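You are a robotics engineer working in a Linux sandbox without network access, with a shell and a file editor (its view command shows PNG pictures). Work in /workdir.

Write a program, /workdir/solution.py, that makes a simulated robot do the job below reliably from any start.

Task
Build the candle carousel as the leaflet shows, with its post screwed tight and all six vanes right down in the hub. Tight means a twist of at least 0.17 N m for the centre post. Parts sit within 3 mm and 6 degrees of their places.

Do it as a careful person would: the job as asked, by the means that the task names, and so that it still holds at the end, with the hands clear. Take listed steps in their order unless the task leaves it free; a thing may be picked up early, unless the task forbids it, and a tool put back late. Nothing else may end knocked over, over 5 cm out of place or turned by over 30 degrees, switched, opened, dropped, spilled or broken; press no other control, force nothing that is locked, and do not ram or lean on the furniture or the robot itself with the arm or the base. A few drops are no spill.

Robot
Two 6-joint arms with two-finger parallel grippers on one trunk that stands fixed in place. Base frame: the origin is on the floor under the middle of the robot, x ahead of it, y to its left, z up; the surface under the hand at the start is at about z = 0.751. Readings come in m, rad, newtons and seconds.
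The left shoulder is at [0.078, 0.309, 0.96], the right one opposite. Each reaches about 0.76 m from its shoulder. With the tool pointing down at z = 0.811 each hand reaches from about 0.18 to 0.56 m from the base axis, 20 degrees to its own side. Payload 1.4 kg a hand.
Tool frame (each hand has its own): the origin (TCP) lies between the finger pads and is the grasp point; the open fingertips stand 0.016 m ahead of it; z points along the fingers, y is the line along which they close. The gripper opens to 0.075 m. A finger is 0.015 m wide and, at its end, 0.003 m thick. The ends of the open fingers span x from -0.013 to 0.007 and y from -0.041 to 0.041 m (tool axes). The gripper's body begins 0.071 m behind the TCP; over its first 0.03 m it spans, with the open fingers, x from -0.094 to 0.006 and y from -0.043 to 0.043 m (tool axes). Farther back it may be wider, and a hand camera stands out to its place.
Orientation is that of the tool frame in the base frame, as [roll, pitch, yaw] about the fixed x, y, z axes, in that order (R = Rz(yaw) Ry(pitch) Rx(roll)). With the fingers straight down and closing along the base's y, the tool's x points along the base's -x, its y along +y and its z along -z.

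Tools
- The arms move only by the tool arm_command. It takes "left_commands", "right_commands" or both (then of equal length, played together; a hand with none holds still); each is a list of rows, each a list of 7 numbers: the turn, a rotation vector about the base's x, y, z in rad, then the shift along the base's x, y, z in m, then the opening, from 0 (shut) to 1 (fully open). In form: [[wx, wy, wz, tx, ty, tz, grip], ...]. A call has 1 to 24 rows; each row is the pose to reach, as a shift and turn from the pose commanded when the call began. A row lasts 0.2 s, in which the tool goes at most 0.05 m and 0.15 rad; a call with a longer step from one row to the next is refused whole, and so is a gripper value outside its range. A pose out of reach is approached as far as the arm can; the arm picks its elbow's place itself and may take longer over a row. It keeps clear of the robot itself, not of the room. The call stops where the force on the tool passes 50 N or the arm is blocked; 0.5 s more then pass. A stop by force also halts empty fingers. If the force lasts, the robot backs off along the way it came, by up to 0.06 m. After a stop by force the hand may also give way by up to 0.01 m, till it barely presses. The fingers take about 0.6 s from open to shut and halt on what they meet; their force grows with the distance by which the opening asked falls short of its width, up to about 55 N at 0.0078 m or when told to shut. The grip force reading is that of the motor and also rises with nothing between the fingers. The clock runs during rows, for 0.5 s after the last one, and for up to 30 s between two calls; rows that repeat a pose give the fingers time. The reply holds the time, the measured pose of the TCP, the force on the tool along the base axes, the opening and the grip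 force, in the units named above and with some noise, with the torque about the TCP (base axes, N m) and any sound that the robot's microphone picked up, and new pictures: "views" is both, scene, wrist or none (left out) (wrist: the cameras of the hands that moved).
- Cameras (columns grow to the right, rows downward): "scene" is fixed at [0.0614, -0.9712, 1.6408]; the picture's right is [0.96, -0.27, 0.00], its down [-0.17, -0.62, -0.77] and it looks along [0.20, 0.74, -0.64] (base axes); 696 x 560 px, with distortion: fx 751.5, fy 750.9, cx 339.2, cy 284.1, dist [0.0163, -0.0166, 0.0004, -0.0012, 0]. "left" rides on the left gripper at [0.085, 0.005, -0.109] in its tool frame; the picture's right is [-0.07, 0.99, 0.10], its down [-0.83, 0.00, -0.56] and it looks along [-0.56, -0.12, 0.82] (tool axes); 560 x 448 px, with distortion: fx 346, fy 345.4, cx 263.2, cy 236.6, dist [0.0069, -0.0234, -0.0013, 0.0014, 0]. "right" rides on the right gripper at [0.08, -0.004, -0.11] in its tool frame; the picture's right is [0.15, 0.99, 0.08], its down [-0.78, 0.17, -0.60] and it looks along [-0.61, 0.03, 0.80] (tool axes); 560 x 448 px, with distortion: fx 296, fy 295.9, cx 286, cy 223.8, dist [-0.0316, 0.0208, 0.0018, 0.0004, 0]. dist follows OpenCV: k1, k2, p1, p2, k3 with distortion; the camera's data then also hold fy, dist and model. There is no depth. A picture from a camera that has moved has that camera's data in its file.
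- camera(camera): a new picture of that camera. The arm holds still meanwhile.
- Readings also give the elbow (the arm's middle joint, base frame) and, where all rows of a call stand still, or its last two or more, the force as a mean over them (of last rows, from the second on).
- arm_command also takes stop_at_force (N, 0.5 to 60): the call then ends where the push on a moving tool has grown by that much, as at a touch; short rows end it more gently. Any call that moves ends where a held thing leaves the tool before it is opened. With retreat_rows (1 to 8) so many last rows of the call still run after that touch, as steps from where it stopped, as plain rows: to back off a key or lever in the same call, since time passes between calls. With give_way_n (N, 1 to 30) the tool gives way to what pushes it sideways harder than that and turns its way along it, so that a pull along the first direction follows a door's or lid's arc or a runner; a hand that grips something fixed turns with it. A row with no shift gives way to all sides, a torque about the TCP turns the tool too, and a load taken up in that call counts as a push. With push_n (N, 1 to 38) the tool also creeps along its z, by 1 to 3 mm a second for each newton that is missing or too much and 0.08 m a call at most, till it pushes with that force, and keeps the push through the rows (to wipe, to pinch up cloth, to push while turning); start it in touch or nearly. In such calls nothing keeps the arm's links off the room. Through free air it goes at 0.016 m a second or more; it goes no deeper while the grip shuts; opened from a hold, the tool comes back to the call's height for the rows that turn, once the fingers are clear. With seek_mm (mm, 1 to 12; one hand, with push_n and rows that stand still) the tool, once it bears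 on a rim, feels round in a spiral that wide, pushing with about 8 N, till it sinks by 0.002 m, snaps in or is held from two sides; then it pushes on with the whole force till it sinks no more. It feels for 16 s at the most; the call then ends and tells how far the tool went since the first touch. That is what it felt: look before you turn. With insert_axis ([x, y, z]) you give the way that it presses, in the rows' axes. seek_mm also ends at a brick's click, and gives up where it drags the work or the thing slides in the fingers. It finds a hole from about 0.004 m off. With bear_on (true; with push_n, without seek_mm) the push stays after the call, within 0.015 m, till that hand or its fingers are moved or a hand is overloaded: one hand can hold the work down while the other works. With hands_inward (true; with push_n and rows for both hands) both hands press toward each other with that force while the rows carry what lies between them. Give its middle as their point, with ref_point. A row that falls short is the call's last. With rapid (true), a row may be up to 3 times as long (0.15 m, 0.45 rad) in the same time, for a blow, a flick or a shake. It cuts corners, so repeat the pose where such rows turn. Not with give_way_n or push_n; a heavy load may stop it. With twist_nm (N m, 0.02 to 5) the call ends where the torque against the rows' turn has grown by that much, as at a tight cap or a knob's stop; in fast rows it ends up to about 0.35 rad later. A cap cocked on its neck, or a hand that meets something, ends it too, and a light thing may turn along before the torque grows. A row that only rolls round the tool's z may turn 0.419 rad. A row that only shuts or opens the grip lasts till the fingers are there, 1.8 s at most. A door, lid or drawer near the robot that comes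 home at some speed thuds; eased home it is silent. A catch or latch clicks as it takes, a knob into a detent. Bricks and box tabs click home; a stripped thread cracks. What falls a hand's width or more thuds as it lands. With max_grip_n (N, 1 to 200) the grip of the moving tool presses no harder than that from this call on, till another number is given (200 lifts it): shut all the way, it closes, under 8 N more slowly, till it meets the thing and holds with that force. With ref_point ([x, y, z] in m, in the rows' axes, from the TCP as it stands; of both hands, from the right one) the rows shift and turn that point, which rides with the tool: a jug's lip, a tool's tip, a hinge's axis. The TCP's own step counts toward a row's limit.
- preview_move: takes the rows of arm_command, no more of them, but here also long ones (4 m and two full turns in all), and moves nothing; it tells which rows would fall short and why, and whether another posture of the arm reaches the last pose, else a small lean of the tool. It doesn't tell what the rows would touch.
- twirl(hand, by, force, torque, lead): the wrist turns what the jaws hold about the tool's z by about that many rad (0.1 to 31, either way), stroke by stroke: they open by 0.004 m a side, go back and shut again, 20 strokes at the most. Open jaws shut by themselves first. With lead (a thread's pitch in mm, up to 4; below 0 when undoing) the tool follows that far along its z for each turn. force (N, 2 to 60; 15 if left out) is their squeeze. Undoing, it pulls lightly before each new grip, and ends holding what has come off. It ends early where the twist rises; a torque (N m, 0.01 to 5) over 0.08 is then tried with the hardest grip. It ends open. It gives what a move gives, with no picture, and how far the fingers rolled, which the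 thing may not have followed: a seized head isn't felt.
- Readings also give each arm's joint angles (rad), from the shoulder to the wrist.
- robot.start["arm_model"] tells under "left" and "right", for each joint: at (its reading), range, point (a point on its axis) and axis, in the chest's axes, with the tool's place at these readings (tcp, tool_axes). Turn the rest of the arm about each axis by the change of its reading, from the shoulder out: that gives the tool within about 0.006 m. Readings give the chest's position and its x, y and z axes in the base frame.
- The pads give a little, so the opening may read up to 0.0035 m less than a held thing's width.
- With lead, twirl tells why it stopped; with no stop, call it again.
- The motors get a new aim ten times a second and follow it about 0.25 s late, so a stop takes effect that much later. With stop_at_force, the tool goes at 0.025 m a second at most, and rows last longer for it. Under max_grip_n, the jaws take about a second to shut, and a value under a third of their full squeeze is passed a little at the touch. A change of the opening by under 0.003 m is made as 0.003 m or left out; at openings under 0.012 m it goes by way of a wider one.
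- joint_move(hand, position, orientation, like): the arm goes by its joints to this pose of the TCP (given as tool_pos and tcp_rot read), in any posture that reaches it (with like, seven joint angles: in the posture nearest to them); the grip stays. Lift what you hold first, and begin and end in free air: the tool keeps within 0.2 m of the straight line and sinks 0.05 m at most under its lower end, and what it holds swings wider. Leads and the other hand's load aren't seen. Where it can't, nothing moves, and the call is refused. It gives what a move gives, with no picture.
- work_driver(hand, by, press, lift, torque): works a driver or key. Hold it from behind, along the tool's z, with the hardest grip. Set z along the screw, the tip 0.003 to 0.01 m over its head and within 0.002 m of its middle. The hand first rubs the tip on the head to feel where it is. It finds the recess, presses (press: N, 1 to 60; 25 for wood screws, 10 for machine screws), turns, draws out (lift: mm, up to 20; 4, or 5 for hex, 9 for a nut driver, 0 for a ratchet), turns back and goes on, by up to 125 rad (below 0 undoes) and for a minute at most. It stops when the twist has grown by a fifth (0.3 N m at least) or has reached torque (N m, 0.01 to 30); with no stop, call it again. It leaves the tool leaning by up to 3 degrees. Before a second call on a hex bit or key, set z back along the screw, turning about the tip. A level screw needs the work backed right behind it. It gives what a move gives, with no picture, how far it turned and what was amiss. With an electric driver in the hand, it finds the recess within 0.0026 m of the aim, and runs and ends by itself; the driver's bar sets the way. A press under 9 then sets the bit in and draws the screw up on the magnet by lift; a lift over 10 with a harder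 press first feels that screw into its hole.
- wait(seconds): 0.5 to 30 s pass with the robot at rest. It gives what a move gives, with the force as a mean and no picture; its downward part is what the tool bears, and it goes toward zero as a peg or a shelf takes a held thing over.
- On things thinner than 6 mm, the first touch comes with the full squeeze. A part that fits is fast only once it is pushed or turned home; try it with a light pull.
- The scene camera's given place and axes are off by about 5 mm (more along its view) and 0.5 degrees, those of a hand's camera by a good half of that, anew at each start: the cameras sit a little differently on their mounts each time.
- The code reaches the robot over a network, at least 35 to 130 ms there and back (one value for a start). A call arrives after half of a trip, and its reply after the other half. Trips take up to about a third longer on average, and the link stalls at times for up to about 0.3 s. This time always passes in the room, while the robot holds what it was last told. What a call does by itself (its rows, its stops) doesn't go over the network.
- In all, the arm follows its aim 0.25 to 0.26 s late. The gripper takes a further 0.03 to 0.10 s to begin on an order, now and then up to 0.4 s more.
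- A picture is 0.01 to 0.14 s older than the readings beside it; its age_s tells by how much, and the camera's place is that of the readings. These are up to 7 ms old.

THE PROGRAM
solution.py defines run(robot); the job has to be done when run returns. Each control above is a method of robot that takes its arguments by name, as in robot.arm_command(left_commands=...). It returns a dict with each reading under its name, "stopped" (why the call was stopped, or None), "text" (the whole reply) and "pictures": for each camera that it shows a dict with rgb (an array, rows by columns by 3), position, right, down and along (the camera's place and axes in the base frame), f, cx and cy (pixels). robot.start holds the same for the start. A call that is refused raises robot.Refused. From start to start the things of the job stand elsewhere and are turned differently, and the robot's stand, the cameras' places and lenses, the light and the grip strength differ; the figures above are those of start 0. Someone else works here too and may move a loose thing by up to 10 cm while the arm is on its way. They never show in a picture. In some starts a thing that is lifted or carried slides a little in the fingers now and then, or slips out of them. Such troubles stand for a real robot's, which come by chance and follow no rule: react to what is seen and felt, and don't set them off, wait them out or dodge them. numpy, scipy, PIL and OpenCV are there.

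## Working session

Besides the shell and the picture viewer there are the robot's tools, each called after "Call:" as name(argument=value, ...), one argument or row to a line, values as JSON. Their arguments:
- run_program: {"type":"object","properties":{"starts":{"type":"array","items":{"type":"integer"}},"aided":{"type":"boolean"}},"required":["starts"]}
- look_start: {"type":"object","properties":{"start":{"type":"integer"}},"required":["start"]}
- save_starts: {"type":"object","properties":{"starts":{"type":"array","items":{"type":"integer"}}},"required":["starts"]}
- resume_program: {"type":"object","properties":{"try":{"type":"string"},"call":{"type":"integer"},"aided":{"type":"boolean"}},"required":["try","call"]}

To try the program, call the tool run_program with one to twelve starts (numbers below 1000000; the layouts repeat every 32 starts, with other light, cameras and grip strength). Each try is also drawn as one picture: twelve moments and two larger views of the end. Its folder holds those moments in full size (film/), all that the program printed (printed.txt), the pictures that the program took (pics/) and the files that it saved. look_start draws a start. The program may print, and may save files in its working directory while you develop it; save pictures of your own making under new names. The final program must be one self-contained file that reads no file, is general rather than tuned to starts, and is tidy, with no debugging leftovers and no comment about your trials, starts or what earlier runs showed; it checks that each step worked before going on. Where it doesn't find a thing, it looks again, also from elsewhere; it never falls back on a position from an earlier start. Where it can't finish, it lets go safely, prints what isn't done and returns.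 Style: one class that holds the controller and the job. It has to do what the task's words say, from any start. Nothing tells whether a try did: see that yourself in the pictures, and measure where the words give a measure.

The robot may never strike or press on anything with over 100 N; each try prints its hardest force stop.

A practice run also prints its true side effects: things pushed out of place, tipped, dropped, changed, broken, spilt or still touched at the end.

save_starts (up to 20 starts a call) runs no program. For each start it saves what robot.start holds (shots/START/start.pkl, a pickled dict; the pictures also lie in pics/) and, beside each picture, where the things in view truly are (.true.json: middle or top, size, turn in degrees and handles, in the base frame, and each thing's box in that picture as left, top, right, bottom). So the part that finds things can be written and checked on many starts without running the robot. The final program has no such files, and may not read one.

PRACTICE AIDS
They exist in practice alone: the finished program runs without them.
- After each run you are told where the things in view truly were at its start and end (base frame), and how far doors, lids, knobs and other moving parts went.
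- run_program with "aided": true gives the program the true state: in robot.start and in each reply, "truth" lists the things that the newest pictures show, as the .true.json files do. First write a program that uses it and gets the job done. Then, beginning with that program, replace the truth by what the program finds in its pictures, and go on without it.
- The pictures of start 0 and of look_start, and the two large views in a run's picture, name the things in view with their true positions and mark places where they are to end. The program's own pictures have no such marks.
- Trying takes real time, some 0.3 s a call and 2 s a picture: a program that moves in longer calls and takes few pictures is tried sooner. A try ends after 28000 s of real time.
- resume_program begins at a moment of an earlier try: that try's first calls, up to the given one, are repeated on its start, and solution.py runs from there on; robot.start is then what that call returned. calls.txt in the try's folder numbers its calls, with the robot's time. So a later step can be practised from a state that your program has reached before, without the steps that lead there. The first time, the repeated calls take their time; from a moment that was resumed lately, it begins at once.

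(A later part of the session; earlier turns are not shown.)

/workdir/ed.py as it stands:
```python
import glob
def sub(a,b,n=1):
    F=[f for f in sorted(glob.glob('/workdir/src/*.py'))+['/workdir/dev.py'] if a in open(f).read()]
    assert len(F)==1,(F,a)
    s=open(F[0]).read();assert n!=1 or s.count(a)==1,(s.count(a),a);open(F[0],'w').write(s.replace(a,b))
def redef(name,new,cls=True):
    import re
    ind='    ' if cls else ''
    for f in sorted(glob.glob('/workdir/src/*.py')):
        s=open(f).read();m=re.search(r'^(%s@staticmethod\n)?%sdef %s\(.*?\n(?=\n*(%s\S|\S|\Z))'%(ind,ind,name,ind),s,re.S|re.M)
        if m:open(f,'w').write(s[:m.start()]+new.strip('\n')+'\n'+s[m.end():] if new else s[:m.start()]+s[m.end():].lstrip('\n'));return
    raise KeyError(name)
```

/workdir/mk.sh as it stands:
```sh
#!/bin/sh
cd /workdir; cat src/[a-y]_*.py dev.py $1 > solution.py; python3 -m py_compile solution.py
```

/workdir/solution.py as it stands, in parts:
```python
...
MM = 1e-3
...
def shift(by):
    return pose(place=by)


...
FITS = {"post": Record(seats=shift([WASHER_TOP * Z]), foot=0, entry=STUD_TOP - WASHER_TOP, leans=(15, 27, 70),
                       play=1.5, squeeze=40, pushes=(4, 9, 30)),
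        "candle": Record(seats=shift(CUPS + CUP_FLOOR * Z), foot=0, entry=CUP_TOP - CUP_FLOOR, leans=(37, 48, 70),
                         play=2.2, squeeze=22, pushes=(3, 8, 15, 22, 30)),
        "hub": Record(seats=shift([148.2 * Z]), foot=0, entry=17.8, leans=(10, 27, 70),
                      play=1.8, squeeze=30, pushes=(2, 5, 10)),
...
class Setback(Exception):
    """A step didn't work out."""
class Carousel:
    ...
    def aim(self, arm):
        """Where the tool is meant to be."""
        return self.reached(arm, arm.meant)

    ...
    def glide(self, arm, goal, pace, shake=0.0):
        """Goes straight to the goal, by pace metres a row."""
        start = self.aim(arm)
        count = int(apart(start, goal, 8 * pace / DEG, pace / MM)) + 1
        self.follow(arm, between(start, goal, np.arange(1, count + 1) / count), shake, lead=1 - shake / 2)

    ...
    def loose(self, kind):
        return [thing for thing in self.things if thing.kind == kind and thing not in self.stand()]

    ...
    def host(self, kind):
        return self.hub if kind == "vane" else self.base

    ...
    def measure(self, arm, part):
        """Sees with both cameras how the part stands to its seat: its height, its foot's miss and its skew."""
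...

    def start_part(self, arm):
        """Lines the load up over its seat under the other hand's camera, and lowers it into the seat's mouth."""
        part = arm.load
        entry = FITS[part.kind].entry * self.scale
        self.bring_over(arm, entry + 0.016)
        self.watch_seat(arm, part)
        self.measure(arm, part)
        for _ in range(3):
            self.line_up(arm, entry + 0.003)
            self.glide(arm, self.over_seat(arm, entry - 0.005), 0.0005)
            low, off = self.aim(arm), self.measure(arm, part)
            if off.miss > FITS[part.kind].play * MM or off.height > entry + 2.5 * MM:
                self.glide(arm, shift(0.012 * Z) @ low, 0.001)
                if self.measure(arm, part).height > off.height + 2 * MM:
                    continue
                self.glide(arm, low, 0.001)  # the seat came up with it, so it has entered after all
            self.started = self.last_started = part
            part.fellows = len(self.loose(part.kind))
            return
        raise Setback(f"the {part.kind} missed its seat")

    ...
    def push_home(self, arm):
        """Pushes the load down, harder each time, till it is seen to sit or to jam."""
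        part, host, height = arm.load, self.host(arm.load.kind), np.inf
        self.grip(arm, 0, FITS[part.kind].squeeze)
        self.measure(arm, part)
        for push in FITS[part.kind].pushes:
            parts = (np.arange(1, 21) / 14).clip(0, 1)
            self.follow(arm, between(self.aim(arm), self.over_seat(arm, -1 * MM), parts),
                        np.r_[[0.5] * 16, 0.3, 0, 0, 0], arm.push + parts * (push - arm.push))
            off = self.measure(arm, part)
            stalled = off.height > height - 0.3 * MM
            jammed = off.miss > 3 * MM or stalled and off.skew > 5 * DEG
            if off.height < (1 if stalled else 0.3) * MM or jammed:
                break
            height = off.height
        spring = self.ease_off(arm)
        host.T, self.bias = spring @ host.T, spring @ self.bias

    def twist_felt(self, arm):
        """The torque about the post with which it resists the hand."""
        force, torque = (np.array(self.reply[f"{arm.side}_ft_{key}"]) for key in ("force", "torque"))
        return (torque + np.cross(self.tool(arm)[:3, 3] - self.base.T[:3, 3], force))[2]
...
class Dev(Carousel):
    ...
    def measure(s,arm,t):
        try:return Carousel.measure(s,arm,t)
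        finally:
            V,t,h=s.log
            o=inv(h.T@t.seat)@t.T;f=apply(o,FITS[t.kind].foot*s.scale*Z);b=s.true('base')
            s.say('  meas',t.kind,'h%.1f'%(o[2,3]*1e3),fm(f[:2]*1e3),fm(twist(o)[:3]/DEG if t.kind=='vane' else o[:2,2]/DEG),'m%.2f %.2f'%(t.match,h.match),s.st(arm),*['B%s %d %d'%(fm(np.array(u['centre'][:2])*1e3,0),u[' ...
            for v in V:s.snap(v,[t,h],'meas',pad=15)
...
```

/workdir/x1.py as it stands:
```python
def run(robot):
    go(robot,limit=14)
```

```bash
cd /workdir && ./lr 045_start4181 1130 1200 | cut -c1-200; echo; ./lr 045_start4316 1240 1356 | cut -c1-200 | head -40; cat pv.py
```

```text
#1130 grasp left vane cost 2.2 r0 w4 lean 30 slack 0.83 lag(-0.4 -0.6 0.0) F(0 1 -0) w23.4
#1135 held (0.4 -0.2 -0.0)d (0.0 -0.7 0.1)mm m0.83 lag(0.1 -0.7 0.2) F(-0 0 1) w3.1
#1135 seat 2 cost 4.3
#1137 held (0.2 -0.4 -0.1)d (0.0 -0.1 0.2)mm m0.29 lag(-0.1 0.1 1.3) F(-0 1 1) w3.1
#1138 locate hub (0.5 -0.7 0.3)d (0.4 -0.2 0.8)mm m0.76 err(-5 -0 -1) tilt 4/3
#1141 meas vane h35.7 (-8.1 0.5) (2.2 -0.3 -1.5) m0.61 0.59 lag(0.2 0.3 1.1) F(-0 0 0) w3.1 P-20
#1144 meas vane h25.9 (1.5 -3.6) (-2.3 0.1 1.4) m0.52 0.78 lag(-0.6 -0.8 -0.3) F(2 -1 0) w3.1 P-20
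#1154 meas vane h22.3 (0.2 0.1) (-0.1 2.2 3.9) m0.52 0.75 lag(-0.0 -0.4 -0.0) F(0 1 0) w3.1 P-20
#1164 meas vane h22.5 (-0.3 -0.0) (0.4 -3.5 1.2) m0.53 0.70 lag(0.6 -0.1 -0.2) F(1 -1 0) w3.1 P-20
#1174 meas vane h21.3 (-0.3 -1.0) (1.5 -0.4 0.3) m0.50 0.74 lag(-0.4 0.2 1.3) F(1 -1 0) w3.1 P-20
#1180 meas vane h21.7 (0.0 1.1) (-0.3 -0.5 3.5) m0.55 0.77 lag(0.4 -0.2 0.3) F(-1 2 -0) w3.1 P-23
#1183 meas vane h22.0 (1.1 1.1) (-0.7 -2.1 1.2) m0.62 0.74 lag(1.0 -0.6 8.4) F(0 -0 2) w3.1 P-24
#1186 meas vane h20.9 (-0.9 -0.7) (-1.9 0.3 1.6) m0.51 0.75 lag(-0.3 0.1 -2.7) F(-1 1 -0) w3.1 P-24
#1190 meas vane h19.6 (1.1 -0.4) (-1.8 -5.9 -3.7) m0.66 0.74 lag(-0.9 -0.1 8.6) F(-0 1 3) w3.1 P-24
#1193 meas vane h18.5 (-0.1 4.8) (2.1 -0.9 0.8) m0.85 0.73 lag(0.5 -0.8 17.5) F(-1 1 14) w3.1 P-24
 !#1196 arm_command heard: thud
#1199 meas vane h15.5 (0.9 1.1) (3.4 -1.4 2.1) m0.17 0.80 lag(-0.2 1.5 -5.7) F(-1 -1 -0) w13.3 P-24
Setback: the vane or its seat isn't where it should be.
#1199 at install > sits > measure > measure

#1240 locate vane (-0.1 -1.4 0.0)d (5.7 2.1 -1.9)mm m0.98 err(9 -14 -2) tilt 93/93 dyaw -1
#1242 locate vane (-1.2 0.1 -0.2)d (-0.1 -0.8 1.6)mm m0.94 err(9 -12 -1) tilt 94/93 dyaw -1
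#1245 grasp left vane cost 2.4 r0 w4 lean 15 slack 0.29 lag(-0.4 -0.3 -1.4) F(-1 0 1) w21.8
#1250 held (0.6 -0.3 -0.1)d (-0.1 0.7 0.1)mm m0.96 lag(0.1 -0.1 -1.3) F(-1 2 -1) w3.2
#1250 seat 4 cost 3.0
#1252 held (-0.3 -0.2 -0.2)d (-0.1 0.1 -0.0)mm m0.98 lag(0.8 1.6 3.3) F(-2 3 1) w3.2
#1253 locate hub (-0.3 0.5 0.4)d (0.9 0.2 0.4)mm m0.86 err(5 -9 -2) tilt 4/3
#1256 meas vane h36.9 (-1.4 1.0) (-0.5 -0.1 0.3) m0.89 0.83 lag(0.9 1.8 3.3) F(-0 0 0) w3.2 P-140
#1259 meas vane h22.9 (-1.0 1.2) (0.2 0.1 0.3) m0.91 0.81 lag(-0.7 1.5 0.7) F(1 -1 0) w3.2 P-140
#1266 meas vane h19.1 (-0.4 -0.1) (-0.0 0.2 -0.3) m0.95 0.80 lag(-0.1 -0.2 0.0) F(-1 1 0) w3.2 P-140
#1269 meas vane h12.6 (0.1 -0.1) (-1.1 -5.4 0.8) m0.90 0.78 lag(1.7 -0.2 0.3) F(1 -1 1) w3.2 P-141
#1272 meas vane h12.4 (-0.0 0.0) (-0.9 -5.5 1.0) m0.94 0.81 lag(1.6 -0.1 0.3) F(-1 -0 -0) w2.9 P-141
#1275 meas vane h2.7 (0.7 0.0) (0.8 -2.8 -1.7) m0.88 0.78 lag(0.5 1.0 1.9) F(0 -1 7) w2.9 P-140
#1278 meas vane h1.2 (-0.1 -0.2) (-0.2 0.9 -1.0) m0.86 0.78 lag(0.2 0.3 1.4) F(-1 0 14) w2.9 P-139
#1281 meas vane h1.0 (0.2 -0.2) (-0.3 0.4 -0.6) m0.89 0.77 lag(-1.0 -0.9 1.0) F(-1 0 22) w2.9 P-138
#1287 meas vane h1.8 (-0.4 0.5) (1.0 1.7 -0.2) m0.89 0.82 lag(0.8 0.9 -0.1) F(0 0 -1) w13.8 P-145
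#1289 meas vane h1.9 (-0.2 0.5) (1.2 1.9 -0.1) m0.89 0.82 lag(0.8 0.9 -0.1) F(0 0 -1) w13.8 P-145
Setback: the vane doesn't sit right down.
#1289 at install
#1326 map 6 missing {} edge 0.27 base (0.389 0.004 0.745) 0.92
 vane (0.44 -0.02 0.92) 0.30 err(5 -13 -3) tilt 1/2 dyaw -3
#1328 locate vane (1.4 0.8 1.6)d (1.0 0.5 1.6)mm m0.90 err(7 -12 -2) tilt 1/2 dyaw -2
#1330 locate vane (-0.7 -0.3 0.0)d (-0.1 -1.1 -1.0)mm m0.94 err(6 -12 -3) tilt 0/2 dyaw -2
#1334 grasp left vane cost 2.8 r0 w4 lean 22 slack 0.38 lag(-0.3 0.3 -1.5) F(-0 0 0) w14.4
#1337 meas vane h2.5 (-3.0 -0.3) (-1.1 1.5 -0.7) m0.82 0.72 lag(-0.4 0.3 -1.6) F(0 0 1) w14.4 P-145
#1343 meas vane h2.0 (-2.1 0.1) (-0.8 2.4 -0.0) m0.84 0.71 lag(0.5 -0.8 -0.0) F(-0 -1 0) w2.6 P-143
#1346 meas vane h-0.4 (-2.1 0.5) (-0.2 -1.2 -0.2) m0.78 0.73 lag(-1.2 1.0 -0.6) F(-0 -2 8) w2.6 P-143
#1352 meas vane h-2.1 (-2.9 0.6) (-0.4 -2.8 -2.9) m0.86 0.78 lag(1.3 0.8 -0.3) F(-1 -0 -1) w12.8 P-143
#1354 meas vane h-2.0 (-2.8 0.5) (-0.6 -2.7 -2.7) m0.85 0.78 lag(1.3 0.8 -0.3) F(-1 -0 -1) w12.8 P-143
The carousel is built.
#1356 END real 2997 cpu 266 {'post': 1, 'candle': 4, 'hub': 1, 'vane': 6}
# pv.py size cols run:n,n,... -> v/a.png (snapshots by call number; a-b ranges allowed)
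import glob,cv2,sys,os,numpy as np
size,cols=int(sys.argv[1]),int(sys.argv[2]);F=[]
for a in sys.argv[3:]:
    r,ns=a.split(':');D=sorted(glob.glob('/workdir/runs/%s'%(r if '_' in r else '*_start'+r)))[-1]
    for n in ns.split(','):
        for k in range(int(n.split('-')[0]),int(n.split('-')[-1])+1):F+=glob.glob(D+'/views/%04d_*.jpg'%k)
I=[cv2.resize(cv2.imread(f),(size,size),interpolation=cv2.INTER_AREA) for f in F];I+=[I[0]*0]*(-len(I)%cols)
if os.path.exists('/workdir/v/a.png'):os.remove('/workdir/v/a.png')
cv2.imwrite('/workdir/v/a.png',np.vstack([np.hstack(I[i:i+cols]) for i in range(0,len(I),cols)]))
```

```bash
cd /workdir && ./lr 045_start4181 1108 1131 | cut -c1-200; python3 pv.py 380 4 4181:1120-1137,1141,1154,1193 && cat src/o_hands.py
```

```text
#1108 grasp right vane cost 5.0 r1 w47 lean 41 slack 0.63 lag(-0.5 -0.2 -0.7) F(1 -0 0) w64.7
#1113 held (-0.0 0.2 -0.5)d (0.5 -0.4 -0.1)mm m0.96 lag(0.6 -0.3 -2.4) F(-1 -0 -1) w45.6
#1117 held (-0.0 -0.0 -0.5)d (-0.0 0.1 -0.0)mm m0.97 lag(-0.5 0.8 -0.9) F(0 0 -1) w45.6
#1119 locate vane (-1.1 -0.0 0.5)d (-5.6 -1.5 -0.1)mm m0.89 err(-6 3 1) tilt 50/51 dyaw 0
#1121 locate vane (0.3 -0.9 -0.3)d (9.6 -0.3 -6.6)mm m0.96 err(1 -6 -2) tilt 51/51 dyaw -1
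#1130 grasp left vane cost 2.2 r0 w4 lean 30 slack 0.83 lag(-0.4 -0.6 0.0) F(0 1 -0) w23.4
    # ------------------------------------------------------------ taking hold and letting go

    def rate(self, arm, stops, opening, skip=(), least=0.005):
        """Cost of passing through the stops (each one tool pose per way): the tighter reach and room, the higher."""
        slack = self.joints(arm, np.array(stops))[1].min(0)
        costs, within, blocks = np.full(len(slack), np.inf), slack > 0.03, self.obstacles(arm, skip)
        room = np.min([self.clearance(arm, T[within], opening, loaded=False, blocks=blocks) for T in stops], axis=0)
        costs[within] = np.where(room > least, 0.05 / slack[within] + 0.012 / room.clip(least, 0.025), np.inf)
        return costs

    def best_grasp(self, offers, moves=()):
        """The cheapest grasp on offer (arm, thing, grasps) by which the thing can make these moves, or None."""
        best = Record(cost=np.inf)
        for arm, thing, grasps in offers:
            poses, costs = thing.T @ grasps.T, grasps.costs + grasps.risks
            for T in self.letdowns:
                costs += 3 * np.exp(-apart(T, poses, 30, 30) ** 2)
            fair = costs < best.cost
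            if fair.any():
                stops = [shift(self.leeway * Z) @ poses[fair], poses[fair] @ shift(-HOVER * Z)]
                costs[fair] += self.rate(arm, stops, grasps.opening)
            fair = costs < best.cost
            if len(moves) and fair.any():
                stops = [move @ poses[fair] for move in moves]
                costs[fair] += self.rate(arm, stops, grasps.width, [thing]) / 2
            k = costs.argmin()
            if costs[k] < best.cost:
                best = Record(cost=costs[k], arm=arm, thing=thing, T=grasps.T[k], held=grasps.held[k],
                              width=grasps.width, opening=grasps.opening, relays=int(grasps.costs[k] / RELAY))
        return best if best.cost < np.inf else None

    def locate(self, arm, thing, known=False):
        """Sees exactly where the thing is, as this arm reckons. One known from a moment ago may be hidden now."""
        view, start, tries = self.look(arm), thing.T, []
        hidden = outline(view, thing, self.around(thing) + view.hands, 3)[3] < 0.3
        thing.doubt = doubt(0.7, 6, 8, 4) if thing is self.base else doubt(4, 6, 8, 5)
        for reach in (0, 30):
            thing.T = start
            slide_onto(view, thing, thing.shape.pieces[0].stuff, reach)
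            if self.refine([view], thing, ROUGH):
                tries.append(dict(vars(thing)))
        vars(thing).update(max(tries, key=lambda t: t["support"], default={"T": start}))
        self.log = view, start  # dev
        if not tries and not (known and hidden):
            raise Setback(f"the {thing.kind} isn't where it was seen")

    def reach_for(self, offers, moves=()):
        """Puts open fingers round the best of the offers, looking on the way; returns the grasp."""
        for _ in range(3):
            grasp = self.best_grasp(offers, moves)
            if not grasp:
                raise Setback(f"no hand can take hold of the {offers[0][1].kind}")
            arm, thing = grasp.arm, grasp.thing
            arm.aiming = thing.T @ grasp.T
            self.travel(arm, arm.aiming @ shift(-HOVER * Z), grasp.opening)
            self.locate(arm, thing)
            if apart(arm.aiming, thing.T @ grasp.T, 5, 10) < 1:
                break
            offers = [offer for offer in offers if offer[0] is arm and offer[1] is thing]
        self.glide(arm, thing.T @ grasp.T @ shift(-0.02 * Z), 0.004)
        self.locate(arm, thing, known=True)
        self.glide(arm, thing.T @ grasp.T @ shift(-0.01 * Z), 0.003)
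        self.settle(arm, thing.T @ grasp.T, 0.8 * MM)
        failures = sum(norm((T - arm.aiming)[:3, 3]) < 0.07 for T in self.letdowns)
        allowed = 0.005 + self.leeway + 0.003 * min(failures, 2) * (middle(thing)[2] < self.table + 0.03)
        if norm((inv(self.aim(arm)) @ self.tool(arm))[:3, 3] * [1, 1, 0.8]) > allowed:
            raise Setback(f"the fingers don't get round the {thing.kind}")
        return grasp

    def holds(self, arm):
        return 0.4 * MM < self.width(arm) < arm.grasp.width + 2 * MM

    def take(self, grasp, squeeze):
        """Closes the fingers on the thing."""
        arm = grasp.arm
        arm.grasp = grasp
        self.grip(arm, 0, squeeze)
        if not self.holds(arm):
            self.grip(arm, grasp.opening)
            raise Setback(f"the fingers missed the {grasp.thing.kind}")
        arm.load, arm.hold = grasp.thing, inv(self.tool(arm)) @ grasp.thing.T @ grasp.T @ inv(grasp.held)

    def let_go(self, arm, play=0.009):
        """Opens the fingers a little and draws the hand back."""
        if arm.push:
            self.ease_off(arm)
        if arm.opening == 0:
            self.grip(arm, min(self.width(arm) + play + 1.5 * MM, OPEN))
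        arm.load = arm.aiming = None
        poses = self.aim(arm) @ shift(np.linspace(-0.001, -0.035, 13)[:, None] * Z)
        count = np.argmax(np.r_[self.joints(arm, poses)[1] < -0.015, True])
        if count:
            self.follow(arm, poses[:count], lead=1)
        arm.droop = np.zeros(6)

    def see_hold(self, arm):
        """Sees that the load sits between the fingers as it was taken, or else how it has slid."""
        view, part, tries = self.look(arm), arm.load, []
        if part.kind == "vane" and self.width(arm) < 6 * MM < arm.grasp.width:  # the stem has rolled flat
            arm.hold = arm.hold @ pose(wrap(heading(arm.hold[1, 1:3]), np.pi) * X)
        self.log = view, view.tool @ arm.hold  # dev
        for hold, slid, bonus in ((arm.hold, False, 0.15), (arm.hold, True, 0), (inv(arm.grasp.held), True, -0.05)):
            part.T, part.doubt = view.tool @ hold, doubt(10, 5, 4) if slid else doubt(0.5, 0.5, 0.5)
            if self.holds(arm) and self.refine([view], part, ROUGH[:1] + ROUGH if slid else FINE):
                tries.append((part.match + bonus, part.T))
        if not tries:
            raise Setback(f"the {part.kind} isn't in the fingers as it was taken")
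        part.T = max(tries, key=lambda t: t[0])[1]
        arm.hold = inv(view.tool) @ part.T

    def meeting_poses(self, giver):
        """Tool poses in which an arm can hold a part out to the other one, high over the table."""
        place = np.array([max(self.bench[0, 3] + 0.06, 0.37), 0, self.table + 0.32])
        yaw, lean, roll = grid([-25, 0, 25], [30, 55, 80], np.arange(-90, 91, 30)).T * DEG
        poses = shift(place) @ hand_turn(heading(place - giver.shoulder) + yaw, lean) @ pose(roll[:, None] * Z)
        return poses[self.joints(giver, poses)[1] > 0.08]

    def fitting_costs(self, arm, kind):
        """For each grasp of a part's first site, the cost of fitting the part with it; endless where that can't be."""
        first, (least, best, most) = self.grasps[kind][0], FITS[kind].leans
        toward = heading(self.base.T[:3, 3] - arm.shoulder)
        seat = self.seats(kind)[0] if kind == "vane" else shift(self.seats(kind)[0, 2, 3] * Z)
        seats = pose((toward - first.yaw * DEG)[:, None] * Z, self.base.T[:3, 3]) @ seat
        seats[:, 2, 3] += self.host(kind).T[2, 3] - self.base.T[2, 3]
        slack = self.joints(arm, shift([[0 * Z], [0.035 * Z]]) @ seats @ first.T)[1].min(0)
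        fits = (first.lean >= least) & (first.lean <= most) & (slack > 0.15) & np.isfinite(first.costs)
        costs = abs(first.lean - best) / 40 + 0.2 / slack.clip(0.15)
        if kind == "vane":
            costs += (first.yaw > 0) * (first.lean / 10 - 0.7).clip(1.5)  # the blade would hide the hub
            costs += 0.4 * (first.lean > 35)  # the camera would come close to the vanes opposite
        return np.where(fits & (costs < RELAY), costs, np.inf)

    def passable(self, giver, grasps, kind):
        """For each grasp, whether the other hand can take the part straight from it as it is to be fitted."""
        taker, first = self.other(giver), self.grasps[kind][0]
        costs = self.fitting_costs(taker, kind).reshape(-1, 48)
        finals = first.T[(costs < costs.min(1, keepdims=True) + 0.25).ravel() & (first.yaw % 45 == 0)]
        takes = inv(grasps.T[:96])[:, None] @ finals  # further grasps only go round a round part
        balls = hand_balls(first.opening, taker.mount)
        places = balls[:, :3] @ np.swapaxes(takes[..., :3, :3], 2, 3) + takes[..., None, :3, 3]
        given, taken = np.nonzero((distance(hand_blocks(grasps.width), places) - balls[:, 3]).min(2) > 0.014)
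        gives = self.meeting_poses(giver)[:, None]
        takes = gives @ takes[given, taken]
        aside = ((takes - gives) @ np.r_[-WRIST_TO_TCP, 1])[..., 1] * np.sign(taker.shoulder[1])
        ways = ((inverse(taker.shoulder, takes)[1] > 0.2) & (aside > 0.12)).sum(0)
        return np.resize(np.isin(np.arange(96), given[ways > 1]), len(grasps.T))

    def offers(self, arms, parts):
        """All grasps of loose parts; each hand-over that is needed before the part can be fitted costs RELAY."""
        result, kind = [], parts[0].kind
        for arm in arms:
            for grasps in self.grasps[kind]:
                costs = grasps.costs + RELAY * ~self.passable(arm, grasps, kind)
                if grasps is self.grasps[kind][0]:
                    costs = np.minimum(costs, self.fitting_costs(arm, kind))
                result += [(arm, part, Record(**{**vars(grasps), "costs": costs})) for part in parts]
        return result

    def pick(self, kind):
        """Picks up the loose part of this kind that is easiest to get; returns the arm."""
        parts = self.loose(kind)
        if not parts:
            raise Setback(f"no loose {kind} is in sight")
        free = [part for part in parts if not self.covered(part)]
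        offers, moves = self.offers(self.arms, free or parts), [shift(LIFT * Z)]
        if kind == "vane":
            offers += [(arm, part, slanted(grasps, play)) for arm, part, grasps in offers for play in (0.01, 0.02)]
        for wider, self.leeway in ((0, 0), (0.02, 0), (0.04, 0), (0.04, 0.003), (0.06, 0.006), (0.08, 0.009)):
            self.fence_in(wider)
            grasp = self.best_grasp(offers, moves)
            if grasp and (grasp.cost < 2 * RELAY or wider):
                break
        if grasp and kind == "vane":
            fitter = self.other(grasp.arm) if grasp.relays % 2 else grasp.arm
            if self.fitting_costs(fitter, kind).min() > RELAY:
                fitter = self.other(fitter)
            final = self.grasps[kind][0].T[self.fitting_costs(fitter, kind).argmin()]
            self.turn_hub(fitter, final if grasp.relays else grasp.T, 1.2)
        grasp, self.leeway = self.reach_for(offers, moves), 0.0
        arm, start = grasp.arm, self.aim(grasp.arm)
        rolls = kind == "vane" and 6 * MM < grasp.width < 20 * MM  # a stem squeezed hard rolls and jacks the hand up
        self.take(grasp, 15 if rolls else min(FITS[kind].squeeze, 40))
        grasp.thing.rest = grasp.thing.T
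        for height in (LIFT / 2, LIFT):
            self.glide(arm, shift(height * Z) @ start, 0.0016, shake=0.3)
            if self.aim(arm)[2, 3] - self.tool(arm)[2, 3] > 0.008:
                self.glide(arm, start, 0.002, shake=0.3)
                self.grip(arm, grasp.opening)
                raise Setback(f"the {kind} sticks")
        self.see_hold(arm)
        arm.aiming = None
        return arm

    def covered(self, part):
        """Whether another loose part lies over this one."""
        blocks = [b for other in self.around(part) if other.kind in SITES for b in placed(other.blocks, other.T)]
        dots = apply(part.T, block_dots(part.blocks, 0.006))
        return distance(blocks, dots + np.arange(0.006, LIFT, 0.002)[:, None, None] * Z, 0.001).min() < 0

    def hand_over(self, giver):
        """Holds the load out over the table, where the other hand takes it by a better grasp; returns that arm."""
        taker, part, meant = self.other(giver), giver.load, giver.meant
        offers, poses = self.offers([taker], [part]), self.meeting_poses(giver)
        giver.passed.append(giver.grasp.held)
        for _, _, grasps in offers:
            grasps.risks = sum(2 * np.exp(-apart(T, grasps.T, 35, 30) ** 2) for T in taker.passed)
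        poses, costs = poses[self.clearance(giver, poses) > 0.025], []
        for T in poses:
            giver.meant, part.T = self.joints(giver, T)[0], T @ giver.hold
            costs.append(getattr(self.best_grasp(offers), "cost", np.inf))
        giver.meant, part.T = meant, self.tool(giver) @ giver.hold
        if not np.isfinite(costs).any():
            raise Setback(f"the {part.kind} can't be handed over")
        self.travel(giver, poses[np.argmin(costs)])
        self.settle(giver, self.aim(giver), 2 * MM)
        self.see_hold(giver)
        self.take(self.reach_for(offers), min(FITS[part.kind].squeeze, 40))
        self.let_go(giver, 0.018)
        self.park(giver)
        self.see_hold(taker)
        taker.aiming = None
        return taker

    def put_down(self, arm):
        """Sets the load down on a free spot of the table: as it was found, or else lying, or else one end first."""
        part, places = arm.load, PLACES[::8, ::8][self.area[::8, ::8]]
        deep, far = apply(inv(self.bench), places)[:, 0], norm((places - arm.shoulder)[:, :2], axis=1)
        places = places[(deep > 0.1) & (far < 0.55)]
        lies = np.array([part.rest, *lie_poses(part.kind)[:3], *hand_turn(0, [60 * DEG, 40 * DEG]) @ arm.hold])
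        lies[:, :3, 3] = np.outer(self.table - (lies[:, 2, :3] @ block_dots(part.blocks).T).min(1), Z)
        poses = pose(np.arange(12)[:, None, None] * 30 * DEG * Z, places)[:, :, None] @ lies @ inv(arm.hold)
        slack = self.joints(arm, poses)[1]
        costs = np.arange(len(lies)) - slack
        above = self.choose(arm, shift(0.02 * Z) @ poses[slack > 0.08], costs[slack > 0.08], 0.019)
        self.travel(arm, above)
        self.glide(arm, shift(-0.021 * Z) @ above, 0.001)
        self.let_go(arm, 0.018)
```

View /workdir/v/a.png

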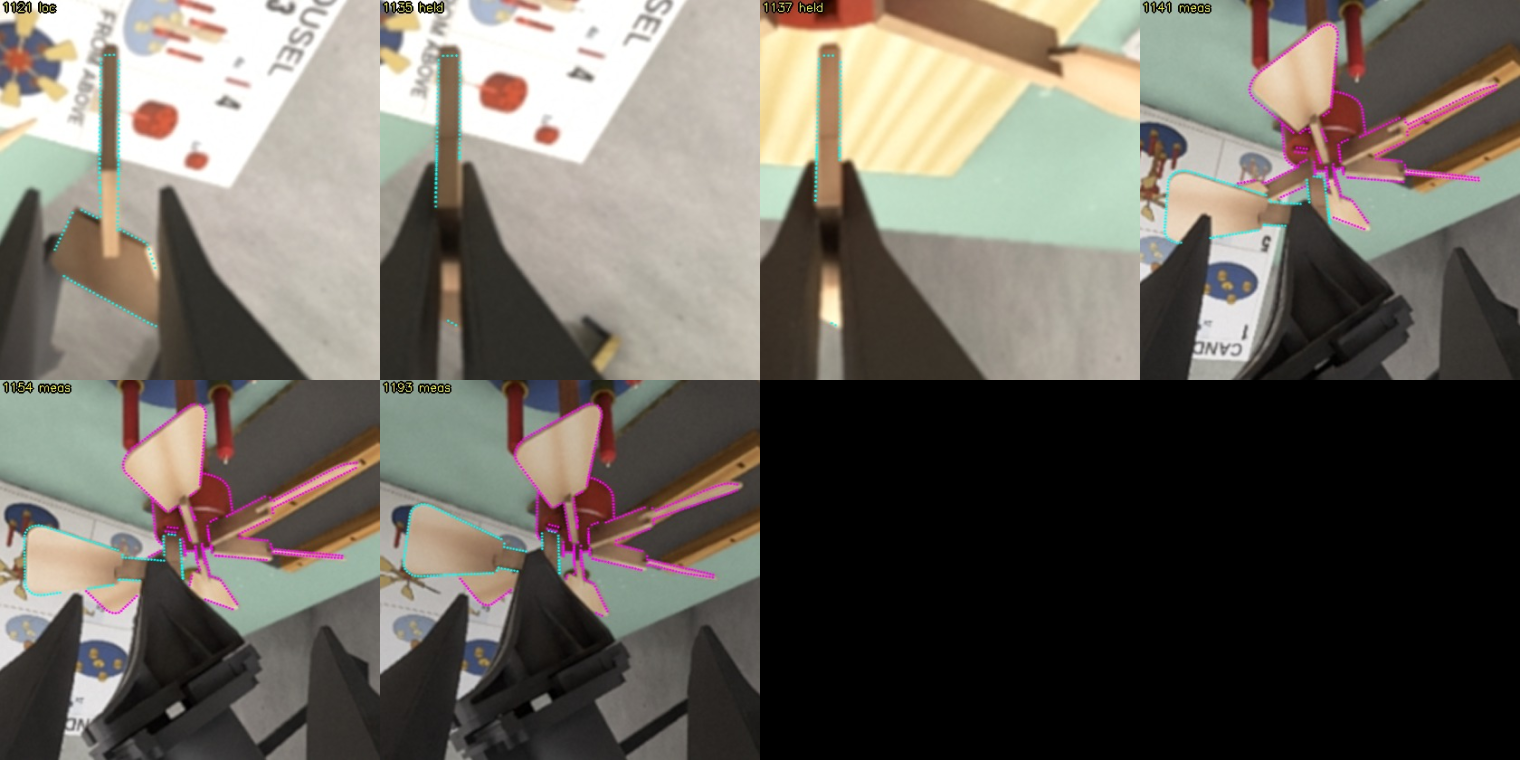

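```bash
cd /workdir && export OMP_NUM_THREADS=1 && cat > t2.py <<'E'
from ed import *
sub('''    def start_part(self, arm):
''','''    def comes_free(self, arm, height):
        """Lifts the load from this height over its seat. If the seat comes up too, both go down again."""
        low = self.aim(arm)
        self.glide(arm, shift(0.012 * Z) @ low, 0.001)
        if self.measure(arm, arm.load).height > height + 2 * MM:
            return True
        self.glide(arm, low, 0.001)
        return False

    def start_part(self, arm):
''')
sub('''            low, off = self.aim(arm), self.measure(arm, part)
            if off.miss > FITS[part.kind].play * MM or off.height > entry + 2.5 * MM:
                self.glide(arm, shift(0.012 * Z) @ low, 0.001)
                if self.measure(arm, part).height > off.height + 2 * MM:
                    continue
                self.glide(arm, low, 0.001)  # the seat came up with it, so it has entered after all
            self.started = self.last_started = part
            part.fellows = len(self.loose(part.kind))
            return
''','''            off = self.measure(arm, part)
            entered = off.miss < FITS[part.kind].play * MM and off.height < entry + 2.5 * MM
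            if entered or not self.comes_free(arm, off.height):
                self.started = self.last_started = part
                part.fellows = len(self.loose(part.kind))
                return
''')
sub('''        host.T, self.bias = spring @ host.T, spring @ self.bias
''','''        host.T, self.bias = spring @ host.T, spring @ self.bias
        if off.height > 0.75 * FITS[part.kind].entry * self.scale and self.comes_free(arm, off.height):
            self.started = self.last_started = None
            raise Setback(f"the {part.kind} doesn't go into its seat")
''')
E
python3 t2.py && cat fin.py && python3 fin.py && sed -n '/def build/,$p' solution.py && head -30 solution.py && rm -rf runs/045_*/pics runs/045_*/views && cp solution.py sol_046.py && rm -rf src_046 && cp -r src src_046
```

```text
import glob,re,ast,collections
S=''.join(open(f).read() for f in sorted(glob.glob('/workdir/src/[a-y]_*.py')))
S='\n'.join(l for l in S.split('\n') if not l.endswith('# dev'))
S=re.sub(r'\n+(# -{20,} )',r'\n\n\n\1',S);S=re.sub(r'\n+(    # -{20,} )',r'\n\n\1',S);S=re.sub(r'\n+(def run)',r'\n\n\n\1',S)
open('/workdir/solution.py','w').write(S);T=ast.parse(S)
for i,l in enumerate(S.split('\n'),1):
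    if len(l)>120 or l!=l.rstrip() or re.search(r'\blog\b(?!\()|\bdev\b',l):print(i,len(l),l.strip())
W=collections.Counter(re.findall(r'\w+',re.sub(r'""".*?"""|#[^\n]*','',S,flags=re.S)))
for n in ast.walk(T):
    for name in [n.name] if isinstance(n,ast.FunctionDef) else [n.id] if isinstance(n,ast.Name) and isinstance(n.ctx,ast.Store) else [n.attr] if isinstance(n,ast.Attribute) and isinstance(n.ctx,ast.Store) else []:
        if W[name]<2 and name!='run':print('once',name)
    if isinstance(n,ast.FunctionDef):
        st={m.id for m in ast.walk(n) if isinstance(m,ast.Name) and isinstance(m.ctx,ast.Store)}|{a.arg for a in n.args.args};ld={m.id for m in ast.walk(n) if isinstance(m,ast.Name) and isinstance(m.ctx,ast.Load)}
        if st-ld-{'_','self'}:print('unused',n.name,st-ld-{'_','self'})
print(len(S.split('\n')),'lines',len(S),'chars')
2074 lines 112681 chars
    def build(self):
        try:
            for task in (self.get_bearings, self.place_stand, self.tune_arms):
                self.persist(task)
            for kind, fit_ in FITS.items():
                while len(self.fitted[kind]) < len(fit_.seats):
                    self.persist(self.install, kind)
            print("The carousel is built.")
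        except Setback:
            left = {kind: len(fit_.seats) - len(self.fitted[kind]) for kind, fit_ in FITS.items()}
            print("Not done. Still to fit:", ", ".join(f"{count} {kind}" for kind, count in left.items() if count))
            self.give_up()


def run(robot):
    Carousel(robot).build()
"""Builds the candle carousel: post, four candles, hub and six vanes, in the leaflet's order.

Every part is found by fitting its outline to the hand cameras' pictures. The arms first
calibrate themselves on the carousel's base; from then on all poses are true ones, in metres
in the robot's base frame. The parts' own measures are in millimetres at their smallest size.
"""
import cv2
import numpy as np
from numpy.linalg import inv, norm
from scipy import ndimage
from scipy.optimize import least_squares
from scipy.spatial import ConvexHull
from scipy.spatial.transform import Rotation
from scipy.stats import theilslopes

DEG = np.pi / 180
MM = 1e-3
X, Y, Z = np.eye(3)


class Record:
    """A bag of named values."""

    def __init__(self, **values):
        vars(self).update(values)


# ---------------------------------------------------------------- poses

def pose(turn=(0, 0, 0), place=(0, 0, 0)):
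```

```bash
cd /workdir && ls shots | tr '\n' ' '; ls shots/3 shots/3/pics 2>/dev/null; ./mk.sh x1.py
```

```text
0 1 10 1000 11 12 13 14 15 16 17 18 19 2 20 21 22 23 24 25 26 27 28 29 3 30 31 32 36 4 40 5 56 6 68 7 8 9 shots/3:
pics
start.pkl

shots/3/pics:
000_left.json
000_left.png
000_left.true.json
000_right.json
000_right.png
000_right.true.json
000_scene.json
000_scene.png
000_scene.true.json
```

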